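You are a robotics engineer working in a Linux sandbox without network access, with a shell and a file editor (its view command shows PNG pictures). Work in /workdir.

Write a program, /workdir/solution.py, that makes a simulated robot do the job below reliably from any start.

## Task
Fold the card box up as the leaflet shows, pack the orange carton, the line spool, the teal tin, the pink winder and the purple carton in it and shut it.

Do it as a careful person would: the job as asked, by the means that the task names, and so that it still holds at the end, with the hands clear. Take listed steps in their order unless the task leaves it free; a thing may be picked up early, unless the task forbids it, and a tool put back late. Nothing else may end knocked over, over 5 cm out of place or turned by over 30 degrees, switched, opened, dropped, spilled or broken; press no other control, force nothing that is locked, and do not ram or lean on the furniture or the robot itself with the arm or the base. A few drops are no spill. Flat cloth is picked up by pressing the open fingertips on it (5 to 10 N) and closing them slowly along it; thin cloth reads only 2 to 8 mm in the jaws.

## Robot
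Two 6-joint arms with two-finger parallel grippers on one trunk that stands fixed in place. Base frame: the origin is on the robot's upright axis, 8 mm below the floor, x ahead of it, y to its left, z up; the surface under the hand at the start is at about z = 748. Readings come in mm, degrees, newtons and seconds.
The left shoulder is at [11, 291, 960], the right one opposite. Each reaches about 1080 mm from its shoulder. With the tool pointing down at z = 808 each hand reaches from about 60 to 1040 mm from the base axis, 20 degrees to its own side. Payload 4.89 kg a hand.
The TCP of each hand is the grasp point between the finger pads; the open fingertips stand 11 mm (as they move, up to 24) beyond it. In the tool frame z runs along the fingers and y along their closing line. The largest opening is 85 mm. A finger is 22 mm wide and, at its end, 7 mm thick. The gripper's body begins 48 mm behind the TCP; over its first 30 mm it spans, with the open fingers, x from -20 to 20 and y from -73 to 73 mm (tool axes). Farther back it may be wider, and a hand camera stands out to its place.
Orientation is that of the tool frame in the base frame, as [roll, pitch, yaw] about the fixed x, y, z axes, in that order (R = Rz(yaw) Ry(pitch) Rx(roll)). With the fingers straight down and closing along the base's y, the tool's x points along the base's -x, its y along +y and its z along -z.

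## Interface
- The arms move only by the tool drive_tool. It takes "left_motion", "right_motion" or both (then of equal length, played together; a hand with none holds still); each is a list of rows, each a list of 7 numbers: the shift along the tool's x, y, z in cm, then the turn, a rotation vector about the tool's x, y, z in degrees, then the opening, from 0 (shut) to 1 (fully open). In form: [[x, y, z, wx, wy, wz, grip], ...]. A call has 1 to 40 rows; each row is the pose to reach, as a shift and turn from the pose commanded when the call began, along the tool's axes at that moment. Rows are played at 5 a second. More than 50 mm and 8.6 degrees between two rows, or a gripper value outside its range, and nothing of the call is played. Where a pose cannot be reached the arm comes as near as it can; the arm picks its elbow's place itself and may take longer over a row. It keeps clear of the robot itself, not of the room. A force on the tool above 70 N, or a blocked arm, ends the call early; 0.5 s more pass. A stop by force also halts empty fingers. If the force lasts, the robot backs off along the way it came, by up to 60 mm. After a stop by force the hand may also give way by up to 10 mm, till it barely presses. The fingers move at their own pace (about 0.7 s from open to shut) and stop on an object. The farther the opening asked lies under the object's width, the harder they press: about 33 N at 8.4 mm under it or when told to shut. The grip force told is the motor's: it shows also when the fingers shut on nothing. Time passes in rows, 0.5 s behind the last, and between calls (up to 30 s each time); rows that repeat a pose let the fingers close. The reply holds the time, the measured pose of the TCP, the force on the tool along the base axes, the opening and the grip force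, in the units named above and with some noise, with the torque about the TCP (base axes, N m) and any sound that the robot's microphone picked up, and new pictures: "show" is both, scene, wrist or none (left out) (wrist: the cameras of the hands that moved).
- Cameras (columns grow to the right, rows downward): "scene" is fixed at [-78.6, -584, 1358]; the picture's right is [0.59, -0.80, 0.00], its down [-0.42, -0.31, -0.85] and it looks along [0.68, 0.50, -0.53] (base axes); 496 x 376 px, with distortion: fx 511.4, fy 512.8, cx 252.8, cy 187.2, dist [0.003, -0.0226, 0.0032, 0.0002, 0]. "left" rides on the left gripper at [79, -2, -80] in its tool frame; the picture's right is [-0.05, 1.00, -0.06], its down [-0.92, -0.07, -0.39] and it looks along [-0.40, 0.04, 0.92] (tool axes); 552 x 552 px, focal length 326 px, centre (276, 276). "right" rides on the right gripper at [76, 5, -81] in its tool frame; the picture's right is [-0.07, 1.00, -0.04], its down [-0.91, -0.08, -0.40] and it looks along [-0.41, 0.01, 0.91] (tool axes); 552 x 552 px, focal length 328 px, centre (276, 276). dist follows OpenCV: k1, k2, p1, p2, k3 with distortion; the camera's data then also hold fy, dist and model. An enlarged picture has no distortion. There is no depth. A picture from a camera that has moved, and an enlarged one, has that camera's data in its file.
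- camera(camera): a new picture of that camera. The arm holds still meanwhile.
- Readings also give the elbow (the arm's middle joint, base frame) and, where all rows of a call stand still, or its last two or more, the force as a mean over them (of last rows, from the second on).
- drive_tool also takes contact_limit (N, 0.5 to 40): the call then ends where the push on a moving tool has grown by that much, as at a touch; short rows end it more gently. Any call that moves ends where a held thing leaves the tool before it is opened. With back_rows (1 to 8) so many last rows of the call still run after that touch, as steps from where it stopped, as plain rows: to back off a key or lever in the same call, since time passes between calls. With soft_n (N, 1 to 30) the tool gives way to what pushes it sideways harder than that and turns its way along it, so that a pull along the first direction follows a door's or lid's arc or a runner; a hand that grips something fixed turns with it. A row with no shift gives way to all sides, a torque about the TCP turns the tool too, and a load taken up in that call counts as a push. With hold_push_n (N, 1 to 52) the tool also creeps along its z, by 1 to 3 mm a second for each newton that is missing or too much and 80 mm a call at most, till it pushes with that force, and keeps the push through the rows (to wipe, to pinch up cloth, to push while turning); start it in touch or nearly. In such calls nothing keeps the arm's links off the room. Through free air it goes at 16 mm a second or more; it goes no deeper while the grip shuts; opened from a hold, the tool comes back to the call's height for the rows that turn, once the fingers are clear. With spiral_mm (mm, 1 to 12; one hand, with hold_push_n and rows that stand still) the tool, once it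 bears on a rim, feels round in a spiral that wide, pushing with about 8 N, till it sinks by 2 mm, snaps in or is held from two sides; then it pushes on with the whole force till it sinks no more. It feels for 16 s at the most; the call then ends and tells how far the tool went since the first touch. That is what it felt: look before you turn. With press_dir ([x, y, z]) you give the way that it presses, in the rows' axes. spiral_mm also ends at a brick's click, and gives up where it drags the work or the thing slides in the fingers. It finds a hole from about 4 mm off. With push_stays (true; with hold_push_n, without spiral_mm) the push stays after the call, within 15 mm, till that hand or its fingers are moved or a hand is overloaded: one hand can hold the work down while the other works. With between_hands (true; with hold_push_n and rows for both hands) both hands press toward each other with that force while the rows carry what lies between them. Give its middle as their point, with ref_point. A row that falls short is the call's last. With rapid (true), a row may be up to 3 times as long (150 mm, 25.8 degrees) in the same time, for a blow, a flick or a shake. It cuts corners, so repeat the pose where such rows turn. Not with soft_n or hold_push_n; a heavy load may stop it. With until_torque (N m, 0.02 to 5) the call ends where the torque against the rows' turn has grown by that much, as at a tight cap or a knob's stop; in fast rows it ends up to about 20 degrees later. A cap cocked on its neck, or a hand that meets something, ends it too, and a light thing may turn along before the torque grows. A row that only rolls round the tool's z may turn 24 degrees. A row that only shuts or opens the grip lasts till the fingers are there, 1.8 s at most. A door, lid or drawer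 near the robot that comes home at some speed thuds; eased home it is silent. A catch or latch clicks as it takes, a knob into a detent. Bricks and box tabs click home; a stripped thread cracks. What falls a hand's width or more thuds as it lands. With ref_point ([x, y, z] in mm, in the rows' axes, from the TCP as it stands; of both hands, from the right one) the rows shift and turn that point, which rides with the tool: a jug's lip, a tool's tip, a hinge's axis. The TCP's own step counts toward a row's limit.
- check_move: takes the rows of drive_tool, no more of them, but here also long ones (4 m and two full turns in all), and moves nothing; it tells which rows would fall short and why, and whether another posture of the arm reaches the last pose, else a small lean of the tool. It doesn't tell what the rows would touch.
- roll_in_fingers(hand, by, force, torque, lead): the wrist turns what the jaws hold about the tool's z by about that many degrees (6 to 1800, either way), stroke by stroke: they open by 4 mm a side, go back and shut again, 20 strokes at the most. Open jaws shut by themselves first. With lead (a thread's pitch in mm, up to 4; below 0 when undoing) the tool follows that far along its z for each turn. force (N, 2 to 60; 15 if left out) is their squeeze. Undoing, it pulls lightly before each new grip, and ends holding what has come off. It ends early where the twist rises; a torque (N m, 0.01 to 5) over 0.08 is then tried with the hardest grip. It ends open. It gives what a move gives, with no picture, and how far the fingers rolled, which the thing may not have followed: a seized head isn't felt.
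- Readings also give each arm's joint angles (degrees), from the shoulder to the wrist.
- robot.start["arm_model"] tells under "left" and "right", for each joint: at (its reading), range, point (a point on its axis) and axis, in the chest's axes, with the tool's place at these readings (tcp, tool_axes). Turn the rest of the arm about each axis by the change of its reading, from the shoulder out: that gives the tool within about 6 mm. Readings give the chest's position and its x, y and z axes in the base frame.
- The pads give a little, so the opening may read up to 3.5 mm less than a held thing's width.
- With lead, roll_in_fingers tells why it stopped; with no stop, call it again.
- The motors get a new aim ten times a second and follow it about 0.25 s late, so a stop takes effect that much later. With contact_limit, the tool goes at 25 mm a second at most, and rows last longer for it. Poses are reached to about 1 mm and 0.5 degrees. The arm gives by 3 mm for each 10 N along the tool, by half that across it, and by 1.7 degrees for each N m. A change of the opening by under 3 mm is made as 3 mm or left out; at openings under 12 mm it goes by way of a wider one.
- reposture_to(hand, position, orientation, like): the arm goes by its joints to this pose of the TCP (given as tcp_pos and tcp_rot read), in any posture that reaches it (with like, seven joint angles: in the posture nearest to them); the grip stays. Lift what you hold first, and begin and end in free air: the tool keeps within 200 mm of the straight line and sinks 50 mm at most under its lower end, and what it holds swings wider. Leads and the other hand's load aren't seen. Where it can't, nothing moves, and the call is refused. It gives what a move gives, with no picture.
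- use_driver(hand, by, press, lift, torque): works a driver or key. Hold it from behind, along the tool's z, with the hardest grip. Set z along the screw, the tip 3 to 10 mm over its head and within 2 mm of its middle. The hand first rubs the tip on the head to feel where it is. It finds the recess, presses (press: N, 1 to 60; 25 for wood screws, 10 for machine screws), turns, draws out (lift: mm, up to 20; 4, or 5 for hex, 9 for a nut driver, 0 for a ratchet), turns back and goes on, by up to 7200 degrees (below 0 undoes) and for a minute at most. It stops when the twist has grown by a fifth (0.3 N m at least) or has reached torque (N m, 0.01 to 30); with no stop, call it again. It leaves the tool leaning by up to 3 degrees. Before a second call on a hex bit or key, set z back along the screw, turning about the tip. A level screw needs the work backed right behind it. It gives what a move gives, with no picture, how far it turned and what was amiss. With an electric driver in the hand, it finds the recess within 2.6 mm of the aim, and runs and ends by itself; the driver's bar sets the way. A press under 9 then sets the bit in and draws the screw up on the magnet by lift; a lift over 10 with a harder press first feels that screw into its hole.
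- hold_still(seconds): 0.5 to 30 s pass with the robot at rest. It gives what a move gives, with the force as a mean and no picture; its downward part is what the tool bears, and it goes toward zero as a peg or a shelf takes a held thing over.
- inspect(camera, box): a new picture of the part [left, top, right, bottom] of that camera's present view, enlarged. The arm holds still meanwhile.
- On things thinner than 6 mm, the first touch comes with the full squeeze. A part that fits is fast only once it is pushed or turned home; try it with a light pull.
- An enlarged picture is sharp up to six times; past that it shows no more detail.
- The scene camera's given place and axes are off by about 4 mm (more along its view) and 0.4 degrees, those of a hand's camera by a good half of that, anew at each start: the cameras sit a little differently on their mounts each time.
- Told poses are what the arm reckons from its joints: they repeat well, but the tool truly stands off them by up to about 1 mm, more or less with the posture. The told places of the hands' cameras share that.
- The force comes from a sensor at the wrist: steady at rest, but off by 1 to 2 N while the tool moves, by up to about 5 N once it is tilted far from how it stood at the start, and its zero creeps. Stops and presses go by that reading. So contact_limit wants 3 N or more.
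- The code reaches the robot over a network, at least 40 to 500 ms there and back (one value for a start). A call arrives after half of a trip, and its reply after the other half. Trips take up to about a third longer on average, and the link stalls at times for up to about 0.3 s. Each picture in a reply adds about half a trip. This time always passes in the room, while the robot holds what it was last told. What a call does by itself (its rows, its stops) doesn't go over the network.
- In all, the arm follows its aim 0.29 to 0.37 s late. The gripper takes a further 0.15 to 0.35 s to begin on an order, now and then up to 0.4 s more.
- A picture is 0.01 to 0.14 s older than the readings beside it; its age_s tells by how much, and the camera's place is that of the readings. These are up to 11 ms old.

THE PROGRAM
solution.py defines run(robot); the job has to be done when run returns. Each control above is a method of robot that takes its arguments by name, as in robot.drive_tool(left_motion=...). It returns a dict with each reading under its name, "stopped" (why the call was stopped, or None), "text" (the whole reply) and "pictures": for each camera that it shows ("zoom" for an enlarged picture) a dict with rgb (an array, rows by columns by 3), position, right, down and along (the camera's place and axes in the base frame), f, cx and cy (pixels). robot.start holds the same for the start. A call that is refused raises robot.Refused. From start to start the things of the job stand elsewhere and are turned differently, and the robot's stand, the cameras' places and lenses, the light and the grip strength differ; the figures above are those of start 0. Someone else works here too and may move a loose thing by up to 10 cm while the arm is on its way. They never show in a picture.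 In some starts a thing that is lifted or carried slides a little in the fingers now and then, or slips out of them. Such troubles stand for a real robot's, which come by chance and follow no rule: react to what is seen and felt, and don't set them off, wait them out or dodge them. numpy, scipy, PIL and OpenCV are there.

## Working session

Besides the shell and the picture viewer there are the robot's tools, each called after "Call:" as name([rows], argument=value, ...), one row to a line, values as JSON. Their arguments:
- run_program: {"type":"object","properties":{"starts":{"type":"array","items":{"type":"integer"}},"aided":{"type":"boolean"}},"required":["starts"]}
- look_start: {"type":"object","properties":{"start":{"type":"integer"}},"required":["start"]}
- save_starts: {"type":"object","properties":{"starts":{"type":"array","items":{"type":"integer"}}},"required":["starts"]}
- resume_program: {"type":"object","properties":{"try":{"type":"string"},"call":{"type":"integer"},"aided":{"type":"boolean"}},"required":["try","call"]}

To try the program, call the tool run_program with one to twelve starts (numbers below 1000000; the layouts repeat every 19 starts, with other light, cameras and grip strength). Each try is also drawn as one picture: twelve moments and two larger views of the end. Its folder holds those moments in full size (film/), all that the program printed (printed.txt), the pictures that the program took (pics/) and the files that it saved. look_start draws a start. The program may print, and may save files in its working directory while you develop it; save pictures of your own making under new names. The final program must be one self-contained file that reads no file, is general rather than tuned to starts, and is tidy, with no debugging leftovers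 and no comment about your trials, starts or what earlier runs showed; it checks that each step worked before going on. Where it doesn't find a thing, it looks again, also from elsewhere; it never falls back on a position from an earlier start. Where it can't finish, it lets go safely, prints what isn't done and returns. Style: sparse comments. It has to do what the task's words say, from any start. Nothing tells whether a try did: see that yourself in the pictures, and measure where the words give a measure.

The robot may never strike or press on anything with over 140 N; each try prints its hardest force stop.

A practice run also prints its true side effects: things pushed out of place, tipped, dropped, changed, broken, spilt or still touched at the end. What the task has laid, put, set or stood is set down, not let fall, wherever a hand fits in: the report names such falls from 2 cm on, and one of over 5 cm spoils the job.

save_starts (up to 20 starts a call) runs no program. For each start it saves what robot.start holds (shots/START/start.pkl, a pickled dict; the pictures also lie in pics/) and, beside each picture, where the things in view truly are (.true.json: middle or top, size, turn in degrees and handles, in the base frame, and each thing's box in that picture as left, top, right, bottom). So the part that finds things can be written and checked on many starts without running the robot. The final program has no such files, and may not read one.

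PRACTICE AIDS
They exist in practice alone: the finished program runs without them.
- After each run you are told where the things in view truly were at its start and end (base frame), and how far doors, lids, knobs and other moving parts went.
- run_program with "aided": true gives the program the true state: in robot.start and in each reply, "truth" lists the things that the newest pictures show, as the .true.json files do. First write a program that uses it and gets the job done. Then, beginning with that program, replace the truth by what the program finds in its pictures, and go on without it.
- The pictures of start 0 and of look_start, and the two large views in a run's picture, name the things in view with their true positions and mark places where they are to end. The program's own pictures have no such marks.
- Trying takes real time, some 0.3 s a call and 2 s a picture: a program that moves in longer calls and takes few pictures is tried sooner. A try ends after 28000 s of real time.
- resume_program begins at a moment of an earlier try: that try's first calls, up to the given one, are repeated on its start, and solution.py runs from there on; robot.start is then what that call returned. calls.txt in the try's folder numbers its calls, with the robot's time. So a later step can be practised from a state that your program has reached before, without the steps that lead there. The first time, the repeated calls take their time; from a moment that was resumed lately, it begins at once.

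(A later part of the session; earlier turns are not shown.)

```bash
cd /workdir && cat mk && wc -l base.py see.py things.py job.py dev.py && cat base.py
```

```text
#!/usr/bin/env python3
"""mk [final] [RUN:STEP] [python statements...]"""
import sys,os,pickle,base64,zlib,py_compile
os.chdir('/workdir')
src="".join(open(f).read() for f in ('base.py','see.py','things.py','job.py'))
if sys.argv[1:]!=['final']:
    src+=open('dev.py').read()
    for a in sys.argv[1:]:
        if a[0].isdigit():
            r,k=a.split(':'); raw=open(f'runs/{r}/state{k}.pkl','rb').read()
            src+="STATE.append(%r)\n"%base64.b64encode(zlib.compress(raw)); print('resume',r,'call',pickle.loads(raw)[1])
        else: src+=a+"\n"
open('solution.py','w').write(src); py_compile.compile('solution.py',doraise=True)
  207 base.py
  223 see.py
  233 things.py
  819 job.py
  118 dev.py
 1600 total
"""Folds the card box, packs five things in it and shuts it. Lengths are in mm, angles in degrees."""
from collections import namedtuple
from itertools import product

import cv2
import numpy as np
from scipy.optimize import least_squares
from scipy.spatial.transform import Rotation as Rot

LEFT, RIGHT = HANDS = ("left", "right")
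SIGN = {LEFT: 1, RIGHT: -1}
OTHER = {LEFT: RIGHT, RIGHT: LEFT}
BASES = {h: np.array([60.0, 420 * s, 960]) for h, s in SIGN.items()}
DOWN = np.diag([-1.0, 1.0, -1.0])
X, Y, Z = np.eye(3)
norm = np.linalg.norm


class Missed(Exception):
    """A step did not come out as meant."""


def expect(condition, complaint):
    if not condition:
        raise Missed(complaint)


def vec(*a):
    return np.array(a, float)


def rot(axis, deg):
    return Rot.from_rotvec(vec(*axis) * deg, degrees=True).as_matrix()


def rz(deg):
    return rot(Z, deg)


def sin(deg):
    return np.sin(np.radians(deg))


def cos(deg):
    return np.cos(np.radians(deg))


def wrap(deg, period=360):
    return (deg + period / 2) % period - period / 2


def bearing_of(v):
    return np.degrees(np.arctan2(v[1], v[0]))


def reach(width):
    """How far the fingertips stand beyond the TCP at this opening."""
    return np.sqrt(57.2 ** 2 - (max(width, 0.0) / 2 - 5.2) ** 2) - 33.0


def tip(p, R, width=0.0):
    """The pose that puts the point between the fingertips at p."""
    return vec(*p) - R[:, 2] * reach(width), R, width


def tool(camera, lean=0.0):
    """Fingers down with the camera at a bearing, the wrist then leant toward the camera's side."""
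    return rot([-sin(camera), cos(camera), 0], lean) @ rz(camera - 180) @ DOWN


def split(R):
    """A tool's lean, as a rotation vector, and its camera's bearing within the wrist's range."""
    axis = np.cross(-Z, R[:, 2])
    lean = axis / max(norm(axis), 1e-9) * np.degrees(np.arctan2(norm(axis), -R[2, 2]))
    x = Rot.from_rotvec(-lean, degrees=True).apply(R[:, 0])
    return vec(*lean[:2], bearing_of(x) % 360)


def blend(a, b, t):
    u, v, bearing = split(a[1]) * (1 - t) + split(b[1]) * t
    return a[0] + (b[0] - a[0]) * t, rot([u, v, 0], 1) @ tool(bearing), b[2]


def stretch(hand, pose):
    """The span that the upper arm and the forearm have to bridge."""
    p, R, _ = pose
    s = SIGN[hand]
    wrist = p - 242 * R[:, 2] - BASES[hand]
    heading = bearing_of(wrist) + s * np.degrees(np.arcsin(min(1, 134 / norm(wrist[:2]))))
    across = vec(-sin(heading), cos(heading), 0)
    link = np.cross(R[:, 2], across)
    return norm(wrist + s * 134 * across - 100 * link / norm(link))


def reaches(hand, pose):
    return stretch(hand, pose) < 790 and abs(split(pose[1])[2] - 180 + 18 * SIGN[hand]) <= 128


def drawn_in(hand, pose):
    """The pose, brought as much nearer to the arm's base as it takes to reach it."""
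    p, R, width = pose
    inward = (BASES[hand] - p) * (1, 1, 0)
    return next((p + t * inward, R, width) for t in np.arange(0, 0.7, 0.005)
                if stretch(hand, (p + t * inward, R, width)) < 790 or t > 0.6)


class Frame:
    def __init__(self, origin, yaw):
        self.o, self.yaw, self.R = vec(*origin), yaw, rz(yaw)

    def point(self, p):
        return self.o + np.asarray(p, float) @ self.R.T

    def local(self, p):
        return (np.asarray(p, float) - self.o) @ self.R

    def tip(self, p, R, width=0.0):
        return tip(self.point(p), self.R @ R, width)


class Arms:
    """Drives the hands through poses: TCP, tool axes and opening."""

    def __init__(self, robot):
        self.robot, self.last = robot, robot.start
        self.table, self.headroom, self.clicked = 742.0, 170, False
        self.offset = {h: np.zeros(3) for h in HANDS}
        self.mount = {h: np.zeros(6) for h in HANDS}
        self.cmd = {h: (*self.pose(h), self.width(h)) for h in HANDS}

    def pose(self, h):
        R = Rot.from_euler("xyz", self.last[h + "_tcp_rot"], degrees=True).as_matrix()
        return vec(*self.last[h + "_tcp_pos"]) - self.offset[h], R

    def width(self, h):
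        return self.last[h + "_gripper_width"]

    def force(self, h):
        return vec(*self.last[h + "_contact_force"])

    def fingertip(self, h):
        p, R = self.pose(h)
        return p + R[:, 2] * reach(self.width(h))

    def sync(self, hands):
        for h in hands:
            self.cmd[h] = (*self.pose(h), self.cmd[h][2])

    def drive(self, paths, step=45.0, wait=0, exact=True, **options):
        """Play the hands' paths together; tell whether a touch that was asked for ended them."""
        paths = {h: [self.cmd[h], *path, *path[-1:] * wait] for h, path in paths.items()}
        marks = list(zip(*paths.values()))
        rows = []
        for before, after in zip(marks, marks[1:]):
            legs = list(zip(before, after))
            count = int(max(max(norm(b[0] - a[0]) / step, norm(split(b[1]) - split(a[1])) / 8) for a, b in legs)) + 1
            rows += [[blend(a, b, (k + 1) / count) for a, b in legs] for k in range(count)]
        for first in range(0, len(rows), 40):
            poses = dict(zip(paths, zip(*rows[first:first + 40])))
            motions = {h + "_motion": [self.row(h, *pose) for pose in poses[h]] for h in paths}
            self.last = self.robot.drive_tool(**motions, **options)
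            self.cmd.update({h: poses[h][-1] for h in paths})
            self.clicked |= "click" in self.last["text"]
            if self.last["stopped"]:
                self.sync(HANDS)
                expect("as was asked" in self.last["stopped"], self.last["stopped"])
                return True
            if "out of reach" in self.last["text"]:
                self.sync(paths)
                expect(not exact, "a pose is out of reach")
                break
        return False

    def row(self, h, p, R, width):
        p0, R0, _ = self.cmd[h]
        turn = Rot.from_matrix(R0.T @ R).as_rotvec(degrees=True)
        return np.r_[(p - p0) @ R0 / 10, turn, np.clip(width / 85, 0, 1)].tolist()

    def move(self, h, *poses, **options):
        return self.drive({h: poses}, **options)

    def lower(self, h, pose):
        """Go where nothing should be in the way."""
        expect(not self.move(h, pose, step=5, contact_limit=9), "the fingers met something")

    def travel(self, goals, **options):
        """Bring empty hands to poses in free air, passing over the box."""
        def high(h, p, R, width):
            return drawn_in(h, (vec(*p[:2], max(p[2], self.table + self.headroom)), R, width))

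        self.drive({h: [high(h, *self.cmd[h]), high(h, *goal), goal] for h, goal in goals.items()}, wait=1, **options)
        self.sync(goals)

    def look(self, goals):
        """Views from these poses, or from as near them as the arms reach."""
        self.travel({h: drawn_in(h, goal) for h, goal in goals.items()}, exact=False, show="wrist")
        return [self.view(h) for h in goals]

    def view(self, h):
        return View(self.last["pictures"][h], self.pose(h), self.mount[h], self.offset[h])

    def release(self, h, by=60):
        p, R, width = self.cmd[h]
        self.move(h, (p + by * Z, R, width + 25), step=8)

    def pause(self, seconds):
        self.last = self.robot.hold_still(seconds=seconds)
```

```bash
cd /workdir && cat see.py
```

```text
class View:
    """A hand camera's picture. The mount is a small shift and turn of the camera in its own axes."""

    def __init__(self, picture, pose, mount=np.zeros(6), offset=np.zeros(3)):
        self.rgb, self.pose = picture["rgb"], pose
        self.grey = self.rgb.min(2).astype(np.float32)
        self.offset = offset
        self.told = vec(*picture["position"]), np.array([picture[k] for k in ("right", "down", "along")])
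        self.f, self.c = picture["f"], vec(picture["cx"], picture["cy"]) - 0.5
        self.seat(mount)

    def seat(self, mount):
        eye, axes = self.told
        self.mount = mount
        self.eye = eye - self.offset + mount[:3] @ axes
        self.axes = Rot.from_rotvec(mount[3:], degrees=True).as_matrix() @ axes

    def project(self, points):
        q = (points - self.eye) @ self.axes.T
        return self.c + self.f * q[..., :2] / np.maximum(q[..., 2:], 1.0)

    def ground(self, pixels, z):
        q = (np.asarray(pixels, float) - self.c) / self.f
        ray = np.concatenate([q, np.ones_like(q[..., :1])], -1) @ self.axes
        return self.eye + ray * (z - self.eye[2]) / np.minimum(ray[..., 2:], -0.05)

    def sees(self, points):
        """Which points are in the picture and not behind the open fingers."""
        p, R = self.pose
        eye, ray = (self.eye - p) @ R, (points - self.eye) @ R
        cross = eye + ray * (13 - eye[0]) / np.minimum(ray[..., :1], -1e-3)
        across, along = abs(cross[..., 1]), cross[..., 2]
        hidden = (along < 17) & ((across > 27) | (along < -35)) & (across < 66 - along / 2)
        uv = self.project(points)
        return ~hidden & (uv > 4).all(-1) & (uv < vec(*self.grey.shape[::-1]) - 5).all(-1)

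    def sample(self, image, points):
        return pick(image, self.project(points))


def pick(image, uv):
    uv = uv.astype(np.float32)
    return cv2.remap(image, uv[..., 0], uv[..., 1], cv2.INTER_LINEAR, borderMode=cv2.BORDER_REPLICATE)


def grid(centre, half_x, half_y, cell):
    gx, gy = np.mgrid[-half_x:half_x + 1:cell, -half_y:half_y + 1:cell]
    return centre + np.dstack([gx, gy, 0 * gx])


def blank_panels():
    """Each panel of the flat blank: parent, a point on its crease, the bearing away from that, outline.

    The origin is on the table under the floor's middle, with y toward the lid.
    """
    def both(*half):
        return list(half) + [(-x, y) for x, y in reversed(half)]

    panels = {
        "floor": ("table", (0, 59), -90, both((91.5, -59), (91.5, 59))),
        "front": ("floor", (0, -59), -90, both((93, -97.2), (93, -59))),
        "top": ("front", (0, -97.2), -90, both((89, -103.7), (89, -97.2))),
        "inner": ("top", (0, -103.7), -90, both((86, -140.5), (88.5, -103.7))),
        "back": ("table", (0, 59), 90, both((91, 59), (91, 97))),
        "lid": ("back", (0, 97), 90, both((87, 97), (87, 205.3))),
        "flap": ("lid", (0, 205.3), 90, both((82, 205.3), (70, 234))),
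    }
    for s in (1, -1):
        for name, parent, point, bearing, shape in (
                ("side", "floor", (91.5, 0), 0, [(91.5, -55.5), (129.5, -55.5), (129.5, 55.9), (91.5, 55.9)]),
                ("back ear", ("side", s), (0, 55.9), 90,
                 [(94.5, 55.9), (127.5, 55.9), (127.5, 80.5), (117.5, 100.5), (94.5, 100.5)]),
                ("front ear", ("side", s), (0, -55.5), -90,
                 [(94.5, -55.5), (127.5, -55.5), (127.5, -84.5), (117.5, -105), (94.5, -105)]),
                ("tab", "inner", (0, -140.5), -90, [(32, -140.5), (35, -143.5), (65.5, -143.5), (68.5, -140.5)]),
                ("wing", "lid", (87, 0), 0,
                 [(87, 102.3), (96, 105.3), (104, 113.2), (111, 123.5), (117, 135), (117, 186), (87, 198)])):
            panels[name, s] = (parent, (s * point[0], point[1]), 90 + s * (bearing - 90),
                               [(s * x, y) for x, y in shape])
    return panels


PANELS = blank_panels()
LID = ("back", "lid", "flap", ("wing", 1), ("wing", -1))
CUT_EDGES = {"side": ((129.5, -50), (129.5, 50)), "back ear": ((127.5, 64), (125.5, 90)),
             "front ear": ((127.5, -64), (125.5, -94)), "wing": ((117, 135), (117, 186)), "flap": ((-66, 234), (66, 234))}
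CARD = 3.0
BLANK_MIDDLE = vec(0, 46, 0)
HINGE = vec(0, 59, CARD / 2)


def placements(frame, folds):
    """For each panel, the turn and shift that take the flat blank's points to the room."""
    placed = {"table": (frame.R, frame.o)}
    for name, (parent, point, bearing, _) in PANELS.items():
        R, o = placed[parent]
        if folds.get(name):
            Q, hinge = rot([sin(bearing), -cos(bearing), 0], folds[name]), vec(*point, CARD / 2)
            R, o = R @ Q, o + R @ (hinge - Q @ hinge)
        placed[name] = R, o
    return placed


def faces(view, frame, folds):
    """The corners of the face that each panel shows, on the blank and in the picture."""
    placed = placements(frame, folds)
    for name, (_, _, _, shape) in PANELS.items():
        R, o = placed[name]
        corners = np.c_[shape, np.full(len(shape), CARD * ((view.eye - o) @ R[:, 2] > CARD / 2))]
        yield name, corners, view.project(corners @ R.T + o)


def silhouette(view, frame, folds):
    mask = np.zeros(view.grey.shape, np.uint8)
    for _, _, uv in faces(view, frame, folds):
        cv2.fillPoly(mask, [np.int32(np.round(uv * 16))], 1, shift=4)
    return cv2.morphologyEx(mask, cv2.MORPH_CLOSE, np.ones((7, 7), np.uint8))


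def trace(view, frame, folds, span, only=PANELS):
    """Follow the box's expected outline: per panel its points, their normals and the edges seen near them."""
    mask, placed = silhouette(view, frame, folds), placements(frame, folds)
    steps = np.arange(-span - 2, span + 2.1, 0.25)
    found = {}
    for name, corners, uv in faces(view, frame, folds):
        if name not in only:
            continue
        points, normals = [], []
        for a, b, u, v in zip(corners, np.roll(corners, -1, 0), uv, np.roll(uv, -1, 0)):
            length = norm(b - a)
            n = vec(v[1] - u[1], u[0] - v[0]) / max(norm(v - u), 1e-6)
            for t in np.arange(3, length - 2, 3.0):
                points.append(a + (b - a) * t / length)
                normals.append(n * np.sign(n @ (u - uv.mean(0))))
        points, normals = np.array(points), np.array(normals)
        world = points @ placed[name][0].T + placed[name][1]
        at = view.project(world)
        beyond = pick(mask, at[:, None] + normals[:, None] * vec(2.5, 5)[:, None])
        use = view.sees(world) & ~beyond.any(1)
        if use.any():
            points, normals, at = points[use], normals[use], at[use]
            level = pick(view.grey, at[:, None] + normals[:, None] * steps[:, None])
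            drop = cv2.blur(level[:, :-8] - level[:, 8:], (5, 1))
            best, rows = drop.argmax(1), np.arange(len(at))
            clear = (drop[rows, best] > 0.16 * level[rows, best] + 4) & (abs(steps[best + 4]) <= span)
            found[name] = points, normals, at + normals * steps[best + 4, None], clear
    return found


def misfit(view, frame, folds, traced):
    placed = placements(frame, folds)
    return {name: np.where(clear, ((view.project(points @ placed[name][0].T + placed[name][1]) - edges)
                                   * normals).sum(1), 9.0)
            for name, (points, normals, edges, clear) in traced.items()}


def refine(views, frame, folds, only=PANELS, free=(), calibrate=False):
    """Fit the box's place and its free folds to its edges; with calibrate, also the mount of the camera."""
    def model(x):
        for view in views if calibrate else ():
            view.seat(x[-6:])
        bent = {name: folds[name] + change for name, change in zip(free, x[3:])}
        return Frame(frame.o + vec(x[0], x[1], 0), frame.yaw + x[2]), {**folds, **bent}

    def residuals(x):
        moved = model(x)
        off = np.concatenate([[]] + [r for v, t in zip(views, traced) for r in misfit(v, *moved, t).values()])
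        return np.r_[off / np.sqrt(1 + (off * 3 / span) ** 2), x / leeway]

    leeway = np.r_[[30] * (3 + len(free)), [1, 1, 1, 0.1, 0.1, 0.1] * calibrate]
    x = 0.0 * leeway
    for span in (12, 6, 3):
        traced = [trace(view, *model(x), span, only) for view in views]
        x = least_squares(residuals, x, max_nfev=12).x
    return model(x)


def likeness(views, frame, folds, only=PANELS):
    """The share of the expected outline that lies on edges in the pictures."""
    off = np.concatenate([[]] + [r for view in views
                                 for r in misfit(view, frame, folds, trace(view, frame, folds, 3, only)).values()])
    return np.exp(-(off / 1.8) ** 4).sum() / max(len(off), 15)


def fold_angle(view, frame, folds, name):
    """A raised panel's angle, told by its brown cut edge; 0 where none shows."""
    kind, s = name if isinstance(name, tuple) else (name, 1)
    parent, point, bearing, _ = PANELS[name]
    R, o = placements(frame, folds)[parent]
    edge = np.c_[np.linspace(*CUT_EDGES[kind], 40) * (s, 1) - point, np.zeros(40)]
    angles = np.arange(-70 if "ear" in kind else 25, 140)
    lines = np.array([edge @ rot([sin(bearing), -cos(bearing), 0], -a) + vec(*point, CARD / 2) for a in angles])
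    brown = np.float32(np.log(cv2.GaussianBlur(np.float32(view.rgb), (0, 0), 1) + 10) @ [1, 0, -1])
    merit = np.median(view.sample(brown - cv2.GaussianBlur(brown, (0, 0), 4), lines @ R.T + o), axis=1)
    return angles[merit.argmax()] if merit.max() > 0.055 else 0


def search(views, centre, shapes):
    """The box's rough place, wherever it lies around a point on the table, folded in one of these ways."""
    cell, half = 5, 240
    points = grid(centre, 300 + half, 300 + half, cell)
    window = grid(centre, half, half, cell)
    maps = []
    for view in views:
        level, seen = np.log(view.sample(view.grey, points) + 8), view.sees(points)
        maps.append(np.float32(seen * np.clip((level - np.median(level[seen]) - 0.4) * 5, -1, 1)))
    best = -np.inf, None
    for folds, yaw in product(shapes, range(0, 360, 6)):
        frame = Frame(centre - rz(yaw) @ BLANK_MIDDLE, yaw)
        score = 0
        for view, bright in zip(views, maps):
            shape = np.zeros(window.shape[:2], np.uint8)
            for _, _, uv in faces(view, frame, folds):
                corners = (view.ground(uv, centre[2]) - window[0, 0])[:, 1::-1] / cell
                cv2.fillPoly(shape, [np.int32(np.round(corners))], 1)
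            ring = cv2.dilate(shape, np.ones((7, 7), np.uint8)) - shape
            score = score + cv2.matchTemplate(bright, np.float32(shape / shape.sum() - ring / ring.sum()), cv2.TM_CCORR)
        i, j = np.unravel_index(score.argmax(), score.shape)
        if score[i, j] > best[0]:
            best = score[i, j], Frame(frame.o + points[i, j] - window[0, 0], yaw)
    return best[1]
```

```bash
cd /workdir && cat things.py
```

```text
SIZES = {"orange carton": (92, 26, 20), "line spool": (50, 50, 18), "teal tin": (42, 42, 20),
         "pink winder": (70, 20, 19), "purple carton": (46, 34, 20)}
ORANGE, SPOOL, TIN, WINDER, PURPLE = SIZES
LINE = "line on the spool"
SHAPES = {**SIZES, LINE: (45, 45, 12)}
HUES = {ORANGE: (20, 17), WINDER: (330, 23), PURPLE: (270, 33), TIN: (180, 35)}
LABELS = {ORANGE: (80.5, 18.2), SPOOL: (33.3, 33.3), TIN: (28.3, 28.3), PURPLE: (40.5, 23.8)}
CARRY_HEIGHT = 47
Grip = namedtuple("Grip", "hand R across opening height room")


def solid(name, scale):
    """Points that span a thing, about its middle."""
    length, width, _ = size = SHAPES[name]
    rim = [(cos(a), sin(a)) for a in range(0, 360, 15)] if length == width else product((1, -1), (1, -1))
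    return np.array([(x, y, z) for x, y in rim for z in (1, -1)]) * size * scale / 2


class Thing:
    """A thing that lies flat: the middle of its foot, the bearing of its length, its size against the usual one."""

    def __init__(self, name, foot, yaw, scale, doubt=0.0):
        self.name, self.foot, self.yaw, self.scale, self.doubt = name, foot, yaw, scale, doubt
        self.length, self.width, self.height = vec(*SIZES[name]) * scale
        self.round, self.waist = name in (SPOOL, TIN), 7
        self.radius = self.width / 2 if self.round else np.hypot(self.length, self.width) / 2

    def at(self, foot, yaw):
        return Thing(self.name, vec(*foot), yaw, self.scale)

    def holds(self):
        """The ways to take it: the camera's bearing, the width between the fingers, and a drawback."""
        turns = range(0, 360, 15) if self.round else (90, 270) if self.name == PURPLE else (0, 180)
        return [(self.yaw + turn, self.length if self.name == PURPLE else self.width, 0) for turn in turns]

    def gap(self, points):
        """The distance of points from the thing's outline."""
        q = abs(Frame(self.foot, self.yaw).local(points)[..., :2])
        if self.round:
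            return norm(q, axis=-1) - self.radius
        q = q - vec(self.length, self.width) / 2
        return norm(np.maximum(q, 0), axis=-1) + np.minimum(q.max(-1), 0)


class Askew(Thing):
    """A thing in any posture."""

    def __init__(self, name, middle, axes, scale, doubt):
        self.axes, self.points = axes, solid(name, scale) @ axes.T
        depth = self.points[:, 2].max()
        super().__init__(name, middle - depth * Z, bearing_of(axes[:, 0]), scale, doubt)
        self.middle, self.waist = middle, max(depth - 10, 7)

    def holds(self):
        lines = [rz(bearing_of(self.axes[:, 2]) + a) @ X for a in range(0, 180, 15)] if self.round else self.axes.T
        holds = []
        for line, turn in product(lines, (90, 270)):
            across, on_faces = np.ptp(self.points @ rz(bearing_of(line))[:, 0]), abs(line @ self.axes[:, 2])
            slant = min(on_faces, np.sqrt(abs(1 - on_faces ** 2))) if self.round else abs(line[2])
            if across < 77 and slant < 0.75:
                holds.append((bearing_of(line) + turn, across, 30 * slant + 10 * on_faces))
        return holds


def finger_spots(camera, opening):
    """Where the fingers stand around the grasp point, seen from above."""
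    spots = [(x, s * (opening / 2 + y), 0) for x, y, s in product((-11, 0, 11), (0, 6, 12), (1, -1))]
    return spots @ rz(camera).T


def has_hue(name, hue):
    return abs(wrap(hue - HUES[name][0])) < HUES[name][1]


def blobs(mask, solidity=0.0):
    contours, tree = cv2.findContours(np.uint8(mask), cv2.RETR_CCOMP, cv2.CHAIN_APPROX_SIMPLE)
    for k, contour in enumerate(contours):
        if tree[0, k, 3] < 0 and len(contour) > 3:
            hull = cv2.convexHull(contour)[:, 0]
            if 100 < cv2.contourArea(hull) < 40000 and cv2.contourArea(contour) >= solidity * cv2.contourArea(hull):
                spread = hull[:, None] + 0.4 * np.array([(1, 0), (0, 1), (-1, 0), (0, -1)])
                yield cv2.convexHull(np.float32(spread.reshape(-1, 2)))[:, 0]


def rectangle(points):
    centre, (a, b), yaw = cv2.minAreaRect(np.float32(points[:, :2]))
    return centre, max(a, b), min(a, b), yaw + 90 * (b > a)


def greenness(view):
    return np.float32(np.log(cv2.blur(view.rgb, (5, 5)) + 4.0) @ [-0.5, 1, -0.5])


def outlines(view, name, z, solidity=0.0):
    """The outlines of the patches that have a thing's colour, by several standards of strictness."""
    hue, saturation, value = cv2.split(cv2.cvtColor(np.float32(view.rgb), cv2.COLOR_RGB2HSV))
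    if name in (SPOOL, LINE):
        green = greenness(view)
        green -= np.percentile(green, 75)
        flange, line = (green < -0.055) & (cv2.blur(saturation, (3, 3)) < 0.4), (green > 0.08) & (saturation < 0.55)
        value /= np.median(value[green > np.percentile(green, 60)])
        if name == SPOOL:
            masks = [line | flange & (value < most) for most in (0.55, 0.65, 0.75, 0.9, 1.2, 9)]
        else:
            masks = [(green > least) & (saturation < 0.55) & (value > 0.8) for least in (0.02, 0.045, 0.08)]
        masks = [cv2.morphologyEx(np.uint8(mask), cv2.MORPH_OPEN, np.ones((5, 5), np.uint8)) for mask in masks]
    else:
        masks = [np.uint8(has_hue(name, hue) & (saturation > least + 0.07 * (name == TIN)) & (saturation * value > 18))
                 for least in (0.22, 0.35, 0.5)]
    bridge = int(7 * view.f / max(view.eye[2] - z, 100)) * 2 + 1 if name == WINDER else 5 if name in HUES else 9
    for mask in masks:
        yield from blobs(cv2.morphologyEx(mask, cv2.MORPH_CLOSE, np.ones((bridge, bridge), np.uint8)), solidity)


def by_colour(view, z):
    """Things told by their coloured outline."""
    for name in (ORANGE, WINDER, PURPLE):
        length, width, height = SIZES[name]
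        for hull in outlines(view, name, z):
            top, bottom = view.ground(hull, z + height), view.ground(hull, z)
            area, foot = cv2.intersectConvexConvex(np.float32(top[:, :2]), np.float32(bottom[:, :2]))
            if area > 0.5 * length * width and view.sees(top).all():
                centre, a, b, yaw = rectangle(foot[:, 0])
                doubt = norm([(a / length - 1) / 0.25, (b - width * a / length) / 7, (1 - area / (a * b)) / 0.3])
                yield Thing(name, vec(*centre, z), yaw, a / length, doubt)


def by_label(view, z):
    """Things told by their white label and the colour of the rim around it."""
    rgb = np.float32(view.rgb)
    turn = np.arange(0, 360, 10)
    circle = np.c_[cos(turn), sin(turn), 0 * turn]
    square = circle / abs(circle).max(1, keepdims=True)
    for level in range(60, 255, 8):
        for hull, (name, (length, width)) in product(blobs(view.grey > level), LABELS.items()):
            edge = view.ground(hull, z + SIZES[name][2])
            centre, a, b, yaw = rectangle(edge)
            scale = (a + b) / (length + width)
            fill = cv2.contourArea(np.float32(edge[:, :2])) / (a * b) / (np.pi / 4 if length == width else 1)
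            doubt = norm([(scale - 1) / 0.25, (b - width * scale) / 4, (fill - 1) / 0.17])
            if doubt > 1 or not view.sees(edge).all():
                continue
            sizes = np.array([vec(a, b, 0) / 4, vec(a, b, 0) / 2 - 2.2, vec(a, b, 0) / 2 + 2.2])
            rings = Frame([*centre, edge[0, 2]], yaw).point(sizes[:, None] * (circle if length == width else square))
            core, inside, around = view.sample(rgb, rings)
            label, rim = np.percentile(inside, 70, axis=0) + 1, np.median(around, axis=0) + 1
            contrast = label.min() - rim.min()
            hue, saturation, value = cv2.cvtColor(np.float32([[rim / label]]), cv2.COLOR_RGB2HSV)[0, 0]
            fits = saturation < 0.23 and value < 0.75 if name == SPOOL else saturation > 0.13 and has_hue(name, hue)
            even = label.min() > 0.88 * np.percentile(core.min(1), 70) and (around.min(1) < level).mean() > 0.9
            if fits and even and contrast > 0.15 * label.min():
                yield Thing(name, vec(*centre, z), yaw, scale, np.hypot(doubt, (level - rim.min()) / contrast * 2 - 1))


def find_things(views, z):
    sightings = [(thing.doubt + norm(thing.foot - view.eye) / 300, thing)
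                 for view in views for thing in (*by_colour(view, z), *by_label(view, z)) if thing.doubt < 1]
    found = {}
    for _, thing in sorted(sightings, key=lambda sighting: sighting[0]):
        if thing.name not in found and all(other.gap(thing.foot) > 0 for other in found.values()):
            found[thing.name] = thing
    return found


def lying_flat(views, name, z):
    """The thing, if views from several sides agree that it lies flat at this height."""
    sightings = [thing for view in views for thing in find_things([view], z).values() if thing.name == name]
    feet = [thing.foot for thing in sightings]
    if len(feet) > 1 and norm(np.ptp(feet, axis=0)) < 3.5:
        return sightings[0].at(np.mean(feet, axis=0), sightings[0].yaw)


def patches(view, name, z):
    """The places and outlines of the patches that could be a thing in some posture."""
    _, width, height = size = SHAPES[name]
    for hull in outlines(view, name, z, 0.6 if name == LINE else 0.8):
        edge = view.ground(hull, z + 20)
        centre, a, b, _ = rectangle(edge)
        fits = 0.8 * width < a < 1.35 * norm(size) and 0.6 * height < b < 1.4 * np.hypot(width, height)
        if fits and view.sees(edge).all():
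            yield vec(*centre, z + 20), hull


def fit_solid(views, name, near, scale):
    """A thing's posture from its outline in several views; None if they do not show it near this point."""
    z, rays = near[2] - 20, np.array([(cos(a), sin(a)) for a in range(0, 360, 10)]).T
    extents = [[(hull @ rays).max(0) for place, hull in patches(view, name, z) if norm(place - near) < 45]
               for view in views]
    seen = [(view, np.median(extent, axis=0)) for view, extent in zip(views, extents) if extent]
    if len(seen) < 2:
        return None
    points = solid(name, scale)

    def shown(view, middle, axes):
        toward = (view.eye - middle) @ axes * (1, 1, 0)
        behind = np.minimum(points @ toward, 0) / (toward @ toward + 1) * (name == LINE)
        return (view.project((points - np.outer(behind, toward)) @ axes.T + middle) @ rays).max(0)

    def residuals(x):
        axes = rot(x[3:], 1)
        sunk = max(z - x[2] + (points @ axes[2]).max(), 0)
        return np.concatenate([[20 * sunk], *(shown(view, x[:3], axes) - extent for view, extent in seen)])

    starts = Rot.from_euler("xyz", list(product((-60, 0, 60), (-50, 0, 50), (0, 60, 120))), degrees=True)
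    fit = min((least_squares(residuals, np.r_[near, turn], loss="soft_l1", max_nfev=30)
               for turn in starts.as_rotvec(degrees=True)), key=lambda fit: fit.cost)
    doubt = np.mean(abs(fit.fun)) / 3
    return Askew(SPOOL if name == LINE else name, fit.x[:3], rot(fit.x[3:], 1), scale, doubt) if doubt < 1 else None


def table_map(views, box, things):
    """Points around the flat blank, and how far each lies from anything but bare table, the blank and the things."""
    points = grid(box.point(BLANK_MIDDLE), 520, 520, 5)
    around = abs(norm(points - box.point(BLANK_MIDDLE), axis=2) - 200) < 30
    votes, blank = 0, False
    for view in views:
        seen = view.sees(points)
        card = view.sample(silhouette(view, box, {}), points) * seen > 0
        if card.any() and (seen & around).any():
            green = view.sample(greenness(view), points)
            green -= np.median(green[card])
            usual = np.median(green[seen & around])
            votes = votes + seen * np.where((green > max(0.035, usual / 2)) & (green < usual + 0.12), 1, -1)
            blank = blank | card
    free = (votes > 0) | (cv2.dilate(np.uint8(blank), np.ones((7, 7), np.uint8)) > 0)
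    for thing in things:
        free |= thing.gap(points) < 22
    free = cv2.medianBlur(np.uint8(free), 5)
    _, islands, stats, _ = cv2.connectedComponentsWithStats(1 - free)
    free[stats[islands, cv2.CC_STAT_AREA] < 60] = 1
    return points, 5 * cv2.distanceTransform(np.pad(free, 1), cv2.DIST_L2, 5)[1:-1, 1:-1]
```

```bash
cd /workdir && sed -n 1,420p job.py
```

```text
class Bench(Arms):
    """Keeps track of the box and the things on the table, and moves them about."""

    def __init__(self, robot):
        super().__init__(robot)
        self.box, self.folds, self.things = None, {}, {}
        self.centre = vec(620, np.mean([self.pose(h)[0][1] for h in HANDS]), self.table)
        self.middle, self.sweep = BLANK_MIDDLE, 228
        self.spots = self.room = None
        self.sight = None, None
        self.lost, self.scales, self.placed, self.held = {}, {}, set(), None
        self.postures, self.slides, self.tipped, self.focus = [], [0], False, 30
        self.tries = 0

    def rest(self, *hands, aside=280, height=170):
        goals = {h: tip(self.centre + vec(-40, aside * SIGN[h], height), tool(110 * SIGN[h])) for h in hands}
        goals = {h: drawn_in(h, goal) for h, goal in goals.items() if norm(goal[0] - self.cmd[h][0]) > 20}
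        if goals:
            self.travel(goals)

    def overview(self, ahead, aside, height, camera):
        """Look with both hands, one on either side of the working place."""
        views = self.look({h: tip(self.centre + vec(ahead, aside * s, height), tool(camera * s), 85)
                           for h, s in SIGN.items()})
        self.note(views)
        return views

    def look_down(self, h, point, height, shifts=((0, 0),)):
        """Look with one hand from straight above a point, or shifted from there along the tool's axes."""
        self.rest(OTHER[h])
        axes = [tool(camera * SIGN[h], -15) for camera in np.roll((130, 170, 210, 250, 90), -self.tries)]
        poses = [(point + height * Z - R @ vec(78, 0, -80), R, 85) for R in axes]
        p, R, width = min(poses, key=lambda pose: max(stretch(h, pose), 790))
        return [self.look({h: (p + R[:, :2] @ shift * (1, 1, 0), R, width)})[0] for shift in shifts]

    def inside(self, thing):
        return "inner" in self.folds and all(abs(self.box.local(thing.foot)[:2]) < (90, 57))

    def note(self, views):
        """Remember where these views show things, on the table or on the box's floor."""
        seen = {name: thing for name, thing in find_things(views, self.table).items() if not self.inside(thing)}
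        if "back" in self.folds:
            seen.update({name: thing for name, thing in find_things(views, self.table + CARD).items()
                         if self.inside(thing)})
        self.things.update(seen)
        for name, thing in seen.items():
            self.scales.setdefault(name, thing.scale)

    def find_blank(self):
        """Find the blank, feel the table's height, and learn from the blank how the cameras sit."""
        self.centre[1] += (0, 120, -240, 120)[self.tries % 4]
        for _ in range(3):
            views = self.overview(0, 170, 390, 90)
            self.box, _ = refine(views, search(views, self.centre, [{}]), {})
            before, self.centre = self.centre, self.box.point(BLANK_MIDDLE)
            if norm(self.centre - before) < 120:
                break
        pairs = [views] + [self.overview(*how) for how in ((0, 310, 390, 90), (40, 120, 250, 40), (-60, 120, 250, 180))]
        expect(max(likeness([v], *refine([v], self.box, {})) for v in pairs[-1]) > 0.25, "the blank is not to be seen")
        heights = {h: self.feel_floor(h) + self.offset[h][2] for h in HANDS}
        self.headroom = 90
        self.table = self.centre[2] = self.box.o[2] = np.mean(list(heights.values()))
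        for h, views in zip(HANDS, zip(*pairs)):
            self.offset[h][2] = heights[h] - self.table
            self.box, _ = refine(views, self.box, {}, calibrate=True)
            expect(likeness(views, self.box, {}) > 0.75, "the views of the blank disagree")
            self.mount[h] = views[0].mount
        self.sync(HANDS)
        views = sum(pairs, [])
        self.note(views)
        self.spots, self.room = table_map(views, self.box, self.things.values())
        near, far = np.sort([norm((self.spots - BASES[h])[..., :2], axis=2) for h in HANDS], axis=0)
        merit = (np.minimum(self.room, 215) - 0.1 * norm(self.spots - self.centre, axis=2)
                 - 0.3 * np.maximum(far - 820, 0) - 0.3 * np.maximum(540 - near, 0))
        self.centre = self.spots.reshape(-1, 3)[merit.argmax()].copy()

    def feel_floor(self, h):
        R = tool(120 * SIGN[h])
        self.rest(OTHER[h])
        self.travel({h: tip(self.box.point([0, 10, 40]), R)})
        expect(self.move(h, tip(self.box.point([0, 10, -35]), R), step=2, contact_limit=5), "no table was felt")
        return self.fingertip(h)[2] - CARD

    def fit_box(self, view, frame):
        """Take over the box's place, and the posture of its back wall and lid, if a view bears them out."""
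        if self.postures:
            fits = [refine([view], Frame(frame.point(slide * Y), frame.yaw), {**self.folds, **posture}, free=posture)
                    for posture, slide in product(self.postures, self.slides)]
            frame, folds = max(fits, key=lambda fit: likeness([view], *fit))
            found = likeness([view], frame, folds) > 0.4
        else:
            flat = [name for name, (R, _) in placements(frame, self.folds).items() if R[2, 2] > 0.99]
            frame, folds = refine([view], frame, self.folds, flat)
            found = likeness([view], frame, folds, LID) > 0.6
        if found:
            self.box, self.folds = frame, folds
        return found

    def locate(self, h):
        """Look at the box where it should be, and look for it if it is not there."""
        if self.sight[0] is self.last:
            return self.sight[1]
        if self.tipped:
            self.lay_down(h)
        frame = self.box
        for _ in range(2):
            view, = self.look_down(h, frame.point([0, self.focus, 0]), 310)
            if self.fit_box(view, frame):
                self.note([view])
                self.sight = self.last, view
                return view
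            shapes = [{**self.folds, **posture} for posture in self.postures or [{}]]
            frame = search([view, *self.overview(0, 170, 390, 90)], self.box.point(BLANK_MIDDLE), shapes)
        raise Missed("the box is not to be seen")

    def lay_down(self, h):
        """Rock the box from its lid back onto its floor."""
        R = tool(180)
        self.rest(OTHER[h])
        self.travel({h: self.box.tip([-20, 36, 60], R)})
        self.move(h, self.box.tip([-20, 34, CARD], R), step=5, contact_limit=5)
        self.tipped = False

    def pinch(self, h, point, R):
        """Take a wall of the box by its faces, coming along the fingers."""
        self.travel({h: self.box.tip(point - 45 * R[:, 2], R, 30)})
        self.lower(h, self.box.tip(point, R, 30))
        self.move(h, self.box.tip(point, R), wait=4)
        expect(0.8 < self.width(h) < 6, "the wall is not in the fingers")

    def let_go(self, h):
        p, R, _ = self.cmd[h]
        self.move(h, (p, R, 30), wait=3)
        self.move(h, (p - 45 * R[:, 2], R, 30), step=20)

    def turn_box(self, h, yaw):
        """Slide the box by a side wall to the working place, turned to this bearing; give a view of it there."""
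        for _ in range(6):
            view = self.locate(h)
            if self.clear_space():
                continue
            start, turn = self.box.point(self.middle), wrap(yaw - self.box.yaw)
            if abs(turn) < 10 and norm(start - self.centre) < 25:
                return view
            frames = [Frame(start + (self.centre - start) * t - rz(self.box.yaw + turn * t) @ self.middle,
                            self.box.yaw + turn * t) for t in np.linspace(0, 1, int(abs(turn) / 7) + 2)]
            ways = []
            for h, s, camera in product(HANDS, (1, -1), (90, -90)):
                grip = vec(91.5 * s, 15, 27), tool(camera)
                poses = [frame.tip(grip[0] + 1.5 * Z, grip[1]) for frame in frames]
                count = ([reaches(h, pose) for pose in poses] + [False]).index(False)
                if self.folds.get(("side", s)) and count > 1:
                    ways.append((count - max(stretch(h, p) for p in poses[:count]) / 1000, h, grip, poses[:count]))
            expect(ways, "no hand reaches the box's wall")
            _, h, grip, poses = max(ways, key=lambda way: way[0])
            self.rest(OTHER[h])
            self.pinch(h, *grip)
            self.move(h, *poses, step=15)
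            self.things = {name: thing for name, thing in self.things.items() if not self.inside(thing)}
            self.box = frames[len(poses) - 1]
            self.let_go(h)
        raise Missed("the box does not come into place")

    def lane(self, points):
        """The nearest points on the way from the box's middle to the working place."""
        start = self.box.point(self.middle)
        way = self.centre - start
        return start + np.clip((points - start) @ way / (way @ way + 1), 0, 1)[..., None] * way

    def clear_space(self):
        """Set aside the things that lie where the box has to turn; tell whether there were any."""
        names = [name for name, thing in self.things.items()
                 if not self.inside(thing) and thing.gap(self.lane(thing.foot)) < self.sweep]
        for name in names:
            self.attempt(self.set_aside, name)
        return bool(names)

    def set_aside(self, name):
        thing, grip = self.approach(name)
        spot = self.free_spot(thing, grip.hand, self.sweep + 8)
        self.grasp(thing, grip)
        self.carry(grip, *self.detour(thing.foot, spot), spot)
        self.set_down(grip, thing.at(spot, thing.yaw))

    def free_spot(self, thing, h, margin):
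        """The nearest place on the bare table that leaves this margin around the box's middle."""
        span = norm((self.spots - BASES[h])[..., :2], axis=2)
        lacks = [margin + thing.radius - norm(self.spots - self.lane(self.spots), axis=2),
                 max(thing.radius + 25, 65) - self.room, 380 - span, span - 840,
                 *(thing.radius + 32 - other.gap(self.spots) for other in self.others(thing))]
        cost = norm(self.spots - thing.foot, axis=2) + 30 * np.maximum(lacks, 0).sum(0)
        return self.spots.reshape(-1, 3)[cost.argmin()]

    def glances(self, h, place):
        """Views for a search: first from above where a thing was last, then from all around."""
        yield self.look_down(h, place, 310)
        for stand in (0, 170, 390, 90), (0, 330, 330, 90), (-90, 230, 300, 170), (40, 230, 300, 45), (0, 480, 330, 100):
            yield self.overview(*stand)

    def nearer_hand(self, point):
        return min(HANDS, key=lambda h: norm(point - BASES[h]))

    def seek(self, name):
        """Find a thing in whatever posture, and measure that from three sides."""
        last = vec(*self.lost.get(name, self.box.o)[:2], self.table)
        parts, tried = (LINE, SPOOL) if name == SPOOL else (name,), []
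        for views in self.glances(self.nearer_hand(last), last):
            places = [thing.foot + 20 * Z for thing in find_things(views, self.table).values() if thing.name == name]
            for part in parts:
                places += sorted((place for view in views for place, _ in patches(view, part, self.table)),
                                 key=lambda place: norm(place - last))
            for place in places:
                on_table = self.room[norm(self.spots - place, axis=2) < 35].any()
                if on_table and all(norm(place - other) > 30 for other in tried):
                    tried.append(place)
                    close = self.look_down(self.nearer_hand(place), place, 235, ((-25, 80), (70, 0), (-25, -80)))
                    thing = lying_flat(close, name, self.table + CARD / 2)
                    for part in parts:
                        thing = thing or fit_solid(close, part, place, self.scales.get(name, 1))
                    thing = thing or find_things(close, self.table).get(name)
                    if thing:
                        return thing
        raise Missed(f"the {name} is not to be seen")

    def recover(self, name):
        """Find a thing again; if it leans or stands on edge, lay it flat on the table."""
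        for _ in range(4):
            found = self.seek(name)
            thing = self.things[name] = found.at(vec(*found.foot[:2], self.table), found.yaw)
            thing.foot[2] += CARD * self.inside(thing)
            if isinstance(found, Askew):
                if abs(found.axes[2, 2]) < 0.7:
                    thing.width, thing.height = thing.height, thing.width
                if thing.height > 29 or found.middle[2] > thing.foot[2] + thing.height / 2 + 6.5:
                    self.lay_flat(found)
                    continue
            self.lost.pop(name, None)
            return thing
        raise Missed(f"the {name} does not lie flat")

    def where(self, name):
        return self.recover(name) if name in self.lost or name not in self.things else self.things[name]

    def lay_flat(self, thing):
        grip = self.hover(thing)
        h, R = grip.hand, grip.R
        spot = self.free_spot(thing, h, self.sweep + 8)
        face = thing.axes[:, 2] @ R
        lean = np.clip(wrap(np.degrees(np.arctan2(face[0], face[2])), 180), -38, 38) * (abs(face[1]) < 0.7)
        level = min((tool(camera * SIGN[h], lean) for camera in range(80, 250, 20)),
                    key=lambda R: abs(stretch(h, tip(spot, R)) - 450))
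        depth = (thing.points @ R @ level[2]).max()
        self.grasp(thing, grip)
        self.carry(grip, *self.detour(thing.foot, spot), spot)
        self.carry(grip._replace(R=level), spot)
        self.set_down(grip._replace(R=level, height=depth - 12), thing.at(spot, thing.yaw))
        self.lost[thing.name] = spot

    def others(self, thing):
        return [other for other in self.things.values() if other.name != thing.name]

    def detour(self, start, end):
        """Points that lead a carried thing around the raised lid."""
        a, b = self.box.local([start, end])
        if not self.postures or max(a[1], b[1]) < 60:
            return []
        side = np.copysign(1, max(a[0], b[0], key=abs))
        return self.box.point([(side * max(side * p[0], 175), min(p[1], 260), 0) for p in (a, b)])

    def plan_grip(self, thing):
        """The grip that leaves the fingers most room; it leans only where no upright hand reaches."""
        best = -np.inf, None
        for h, (camera, across, drawback), play, lean in product(HANDS, thing.holds(), (10, 7, 4), (0, 10, 20, 30)):
            toward = np.cross(Z, BASES[h] - thing.foot)
            R, opening = rot(toward / norm(toward), lean) @ tool(camera), min(across + 2 * play, 85)
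            height = max(thing.waist, 2 + abs(R[2, :2]) @ (11, opening / 2 + 7))
            if reaches(h, tip(thing.foot + height * Z, R, opening)):
                room = self.room_at(thing.foot + height * Z + finger_spots(camera, opening), thing, self.inside(thing))
                strain = (abs(wrap(camera - 150 * SIGN[h])) + SIGN[h] * (self.centre - thing.foot)[1]) / 60
                merit = 3 * room + play / 2 - strain - lean - height - drawback
                best = max(best, (merit, Grip(h, R, across, opening, height, room)), key=lambda way: way[0])
        expect(best[1], f"no hand reaches the {thing.name}")
        return best[1]

    def room_at(self, points, thing, inside):
        """How clear sets of points are of the box's walls and the other things, up to what is enough."""
        x, y, z = np.moveaxis(self.box.local(points), -1, 0)
        if inside:
            walls = np.minimum.reduce([90 - abs(x), 52 + y, np.clip(46 - abs(x), 54 - y, 66 - y)])
        else:
            walls = np.maximum(abs(x) - 94, abs(y) - 61)
        gaps = [np.maximum(other.gap(points), z - 25) for other in self.others(thing)]
        return np.minimum(np.min([np.maximum(walls, z - 41), *gaps], axis=(0, -1)), 4)

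    def hover(self, thing):
        grip = self.plan_grip(thing)
        self.rest(OTHER[grip.hand])
        self.look({grip.hand: tip(thing.foot + (grip.height + 68) * Z, grip.R, 85)})
        return grip

    def approach(self, name):
        """Bring a hand over a thing and look at it from there; look around if it is gone."""
        for _ in range(5):
            if name in self.lost or name not in self.things:
                thing = self.recover(name)
                return thing, self.hover(thing)
            h = self.hover(self.things[name]).hand
            before = self.things.pop(name).foot
            self.note([self.view(h)])
            thing = self.things.get(name)
            if not thing:
                self.lost[name] = before
            elif norm(thing.foot - before) < 40:
                grip, self.scales[name] = self.plan_grip(thing), thing.scale
                return thing, grip if grip.hand == h else self.hover(thing)
        raise Missed(f"the {name} does not stay in one place")

    def grasp(self, thing, grip):
        """Close on a thing no harder than it takes, and lift it."""
        h, R, point = grip.hand, grip.R, thing.foot + grip.height * Z
        self.lost[thing.name] = thing.foot
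        self.move(h, tip(point + 58 * Z, R, grip.opening), tip(point + 38 * Z, R, grip.opening), step=20)
        self.lower(h, tip(point, R, grip.opening))
        for squeeze in range(3, 16, 4):
            self.move(h, tip(point, R, grip.across - squeeze), wait=3)
            if self.last[h + "_finger_force"] > 14:
                break
        self.held = thing.name, h
        self.carry(grip, thing.foot)

    def carry(self, grip, *spots, **options):
        h, z = grip.hand, self.table + CARRY_HEIGHT + grip.height
        self.move(h, *[tip([x, y, z], grip.R, self.cmd[h][2]) for x, y, _ in spots], step=25, wait=1, **options)
        expect(self.last[h + "_finger_force"] > 6, "nothing is in the fingers")
        self.sync([h])

    def set_down(self, grip, thing):
        """Lower the held thing into place and let go. If it bears too high, its posture counts as unknown."""
        h, R, point = grip.hand, grip.R, thing.foot + grip.height * Z
        self.move(h, tip(point + 38 * Z, R, self.cmd[h][2]), step=12)
        self.move(h, tip(point - 3 * Z, R, self.cmd[h][2]), step=3, contact_limit=5)
        self.things[thing.name], self.lost[thing.name], self.held = thing, thing.foot, None
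        if self.fingertip(h)[2] < point[2] + 5:
            del self.lost[thing.name]
        self.move(h, tip(self.fingertip(h), R, self.width(h) + 6), wait=3)
        self.move(h, tip(point + 53 * Z, R, self.cmd[h][2]), step=12)

    def retreat(self):
        """Set down and let go of whatever is held or pressed, and raise the hands."""
        if self.held:
            self.lost[self.held[0]], self.held = self.fingertip(self.held[1]), None
        for h, _ in product(sorted(HANDS, key=lambda h: self.force(h)[2]), range(3)):
            if self.fingertip(h)[2] < self.table + 135:
                try:
                    self.sync([h])
                    p, R, width = self.cmd[h]
                    if self.width(h) > 14 and self.last[h + "_finger_force"] > 10 > self.force(h)[2]:
                        self.move(h, (p - (self.fingertip(h)[2] - self.table) * Z, R, width), step=3, contact_limit=5)
                    p, width = self.pose(h)[0], self.width(h) + 8
                    self.move(h, (p, R, width), wait=3)
                    self.move(h, drawn_in(h, (vec(*p[:2], self.table + 190), R, width)), step=12)
                except (Missed, self.robot.Refused):
                    continue

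    def attempt(self, step, *args):
        for self.tries in range(6):
            try:
                return step(*args)
            except (Missed, self.robot.Refused) as trouble:
                complaint, self.sight = str(trouble), (None, None)
                self.retreat()
        raise Missed(complaint)


class Crease:
    """A panel that lies on the table: a point on its crease, the bearing away from that, and its depth."""

    def __init__(self, box, point, bearing, depth):
        self.box, self.point, self.bearing, self.depth = box, vec(*point, 0), bearing, depth
        self.out = vec(cos(bearing), sin(bearing), 0)

    def at(self, r, z, lean=0):
        """The pose with the shut fingertips' leading edge r outside the crease and z over the table."""
        R = tool(self.bearing, lean)
        return self.box.tip(self.point + r * self.out + z * Z + 11 * R[:, 0], R)

    def rub(self, angle, push, drag):
        """Press on the panel's cut edge and drag it upward, by aiming as far past it as the arm gives."""
        drag *= min(1, angle / 15)
        return self.at(self.depth * cos(angle) - 0.4 * (push * cos(angle) + drag * sin(angle)),
                       self.depth * sin(angle) + 0.33 * (drag * cos(angle) - push * sin(angle)), 0.13 * push)

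    def face(self, angle, r, lean):
        """Bear on the panel's outer face."""
        return self.at(r * cos(angle) + 1.5 * sin(angle), 1.5 + r * sin(angle) - 1.5 * cos(angle), lean)

    def scoop(self, angle, r, lean, under):
        """Let the panel's edge rest on the side of the leaning fingers."""
        return self.at(r * cos(angle) - under * sin(lean), max(r * sin(angle) - under * cos(lean), 22 * sin(lean)), lean)


class Job(Bench):
    """The leaflet's steps. Card springs back by about half, so free folds are made far past square."""

    def hold(self, h, spot, camera, lean=20, width=30):
        """Hold the card down on the table with parted fingertips."""
        self.travel({h: self.box.tip([*spot, 50], tool(camera, lean), width)})
        self.press(h, spot, camera, lean, width)

    def press(self, h, spot, camera, lean=20, width=30):
        R, z = tool(camera, lean), CARD + 11 * sin(lean)
        self.lower(h, self.box.tip([*spot, z + 7], R, width))
        self.move(h, self.box.tip([*spot, z - 19.5], R, width), step=5)
        expect(self.force(h)[2] > 20, "the card is not held down")

    def hold_lid(self, h):
        """Hold the lid flat; if it was raised, that tips the tray up."""
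        s = SIGN[h]
```

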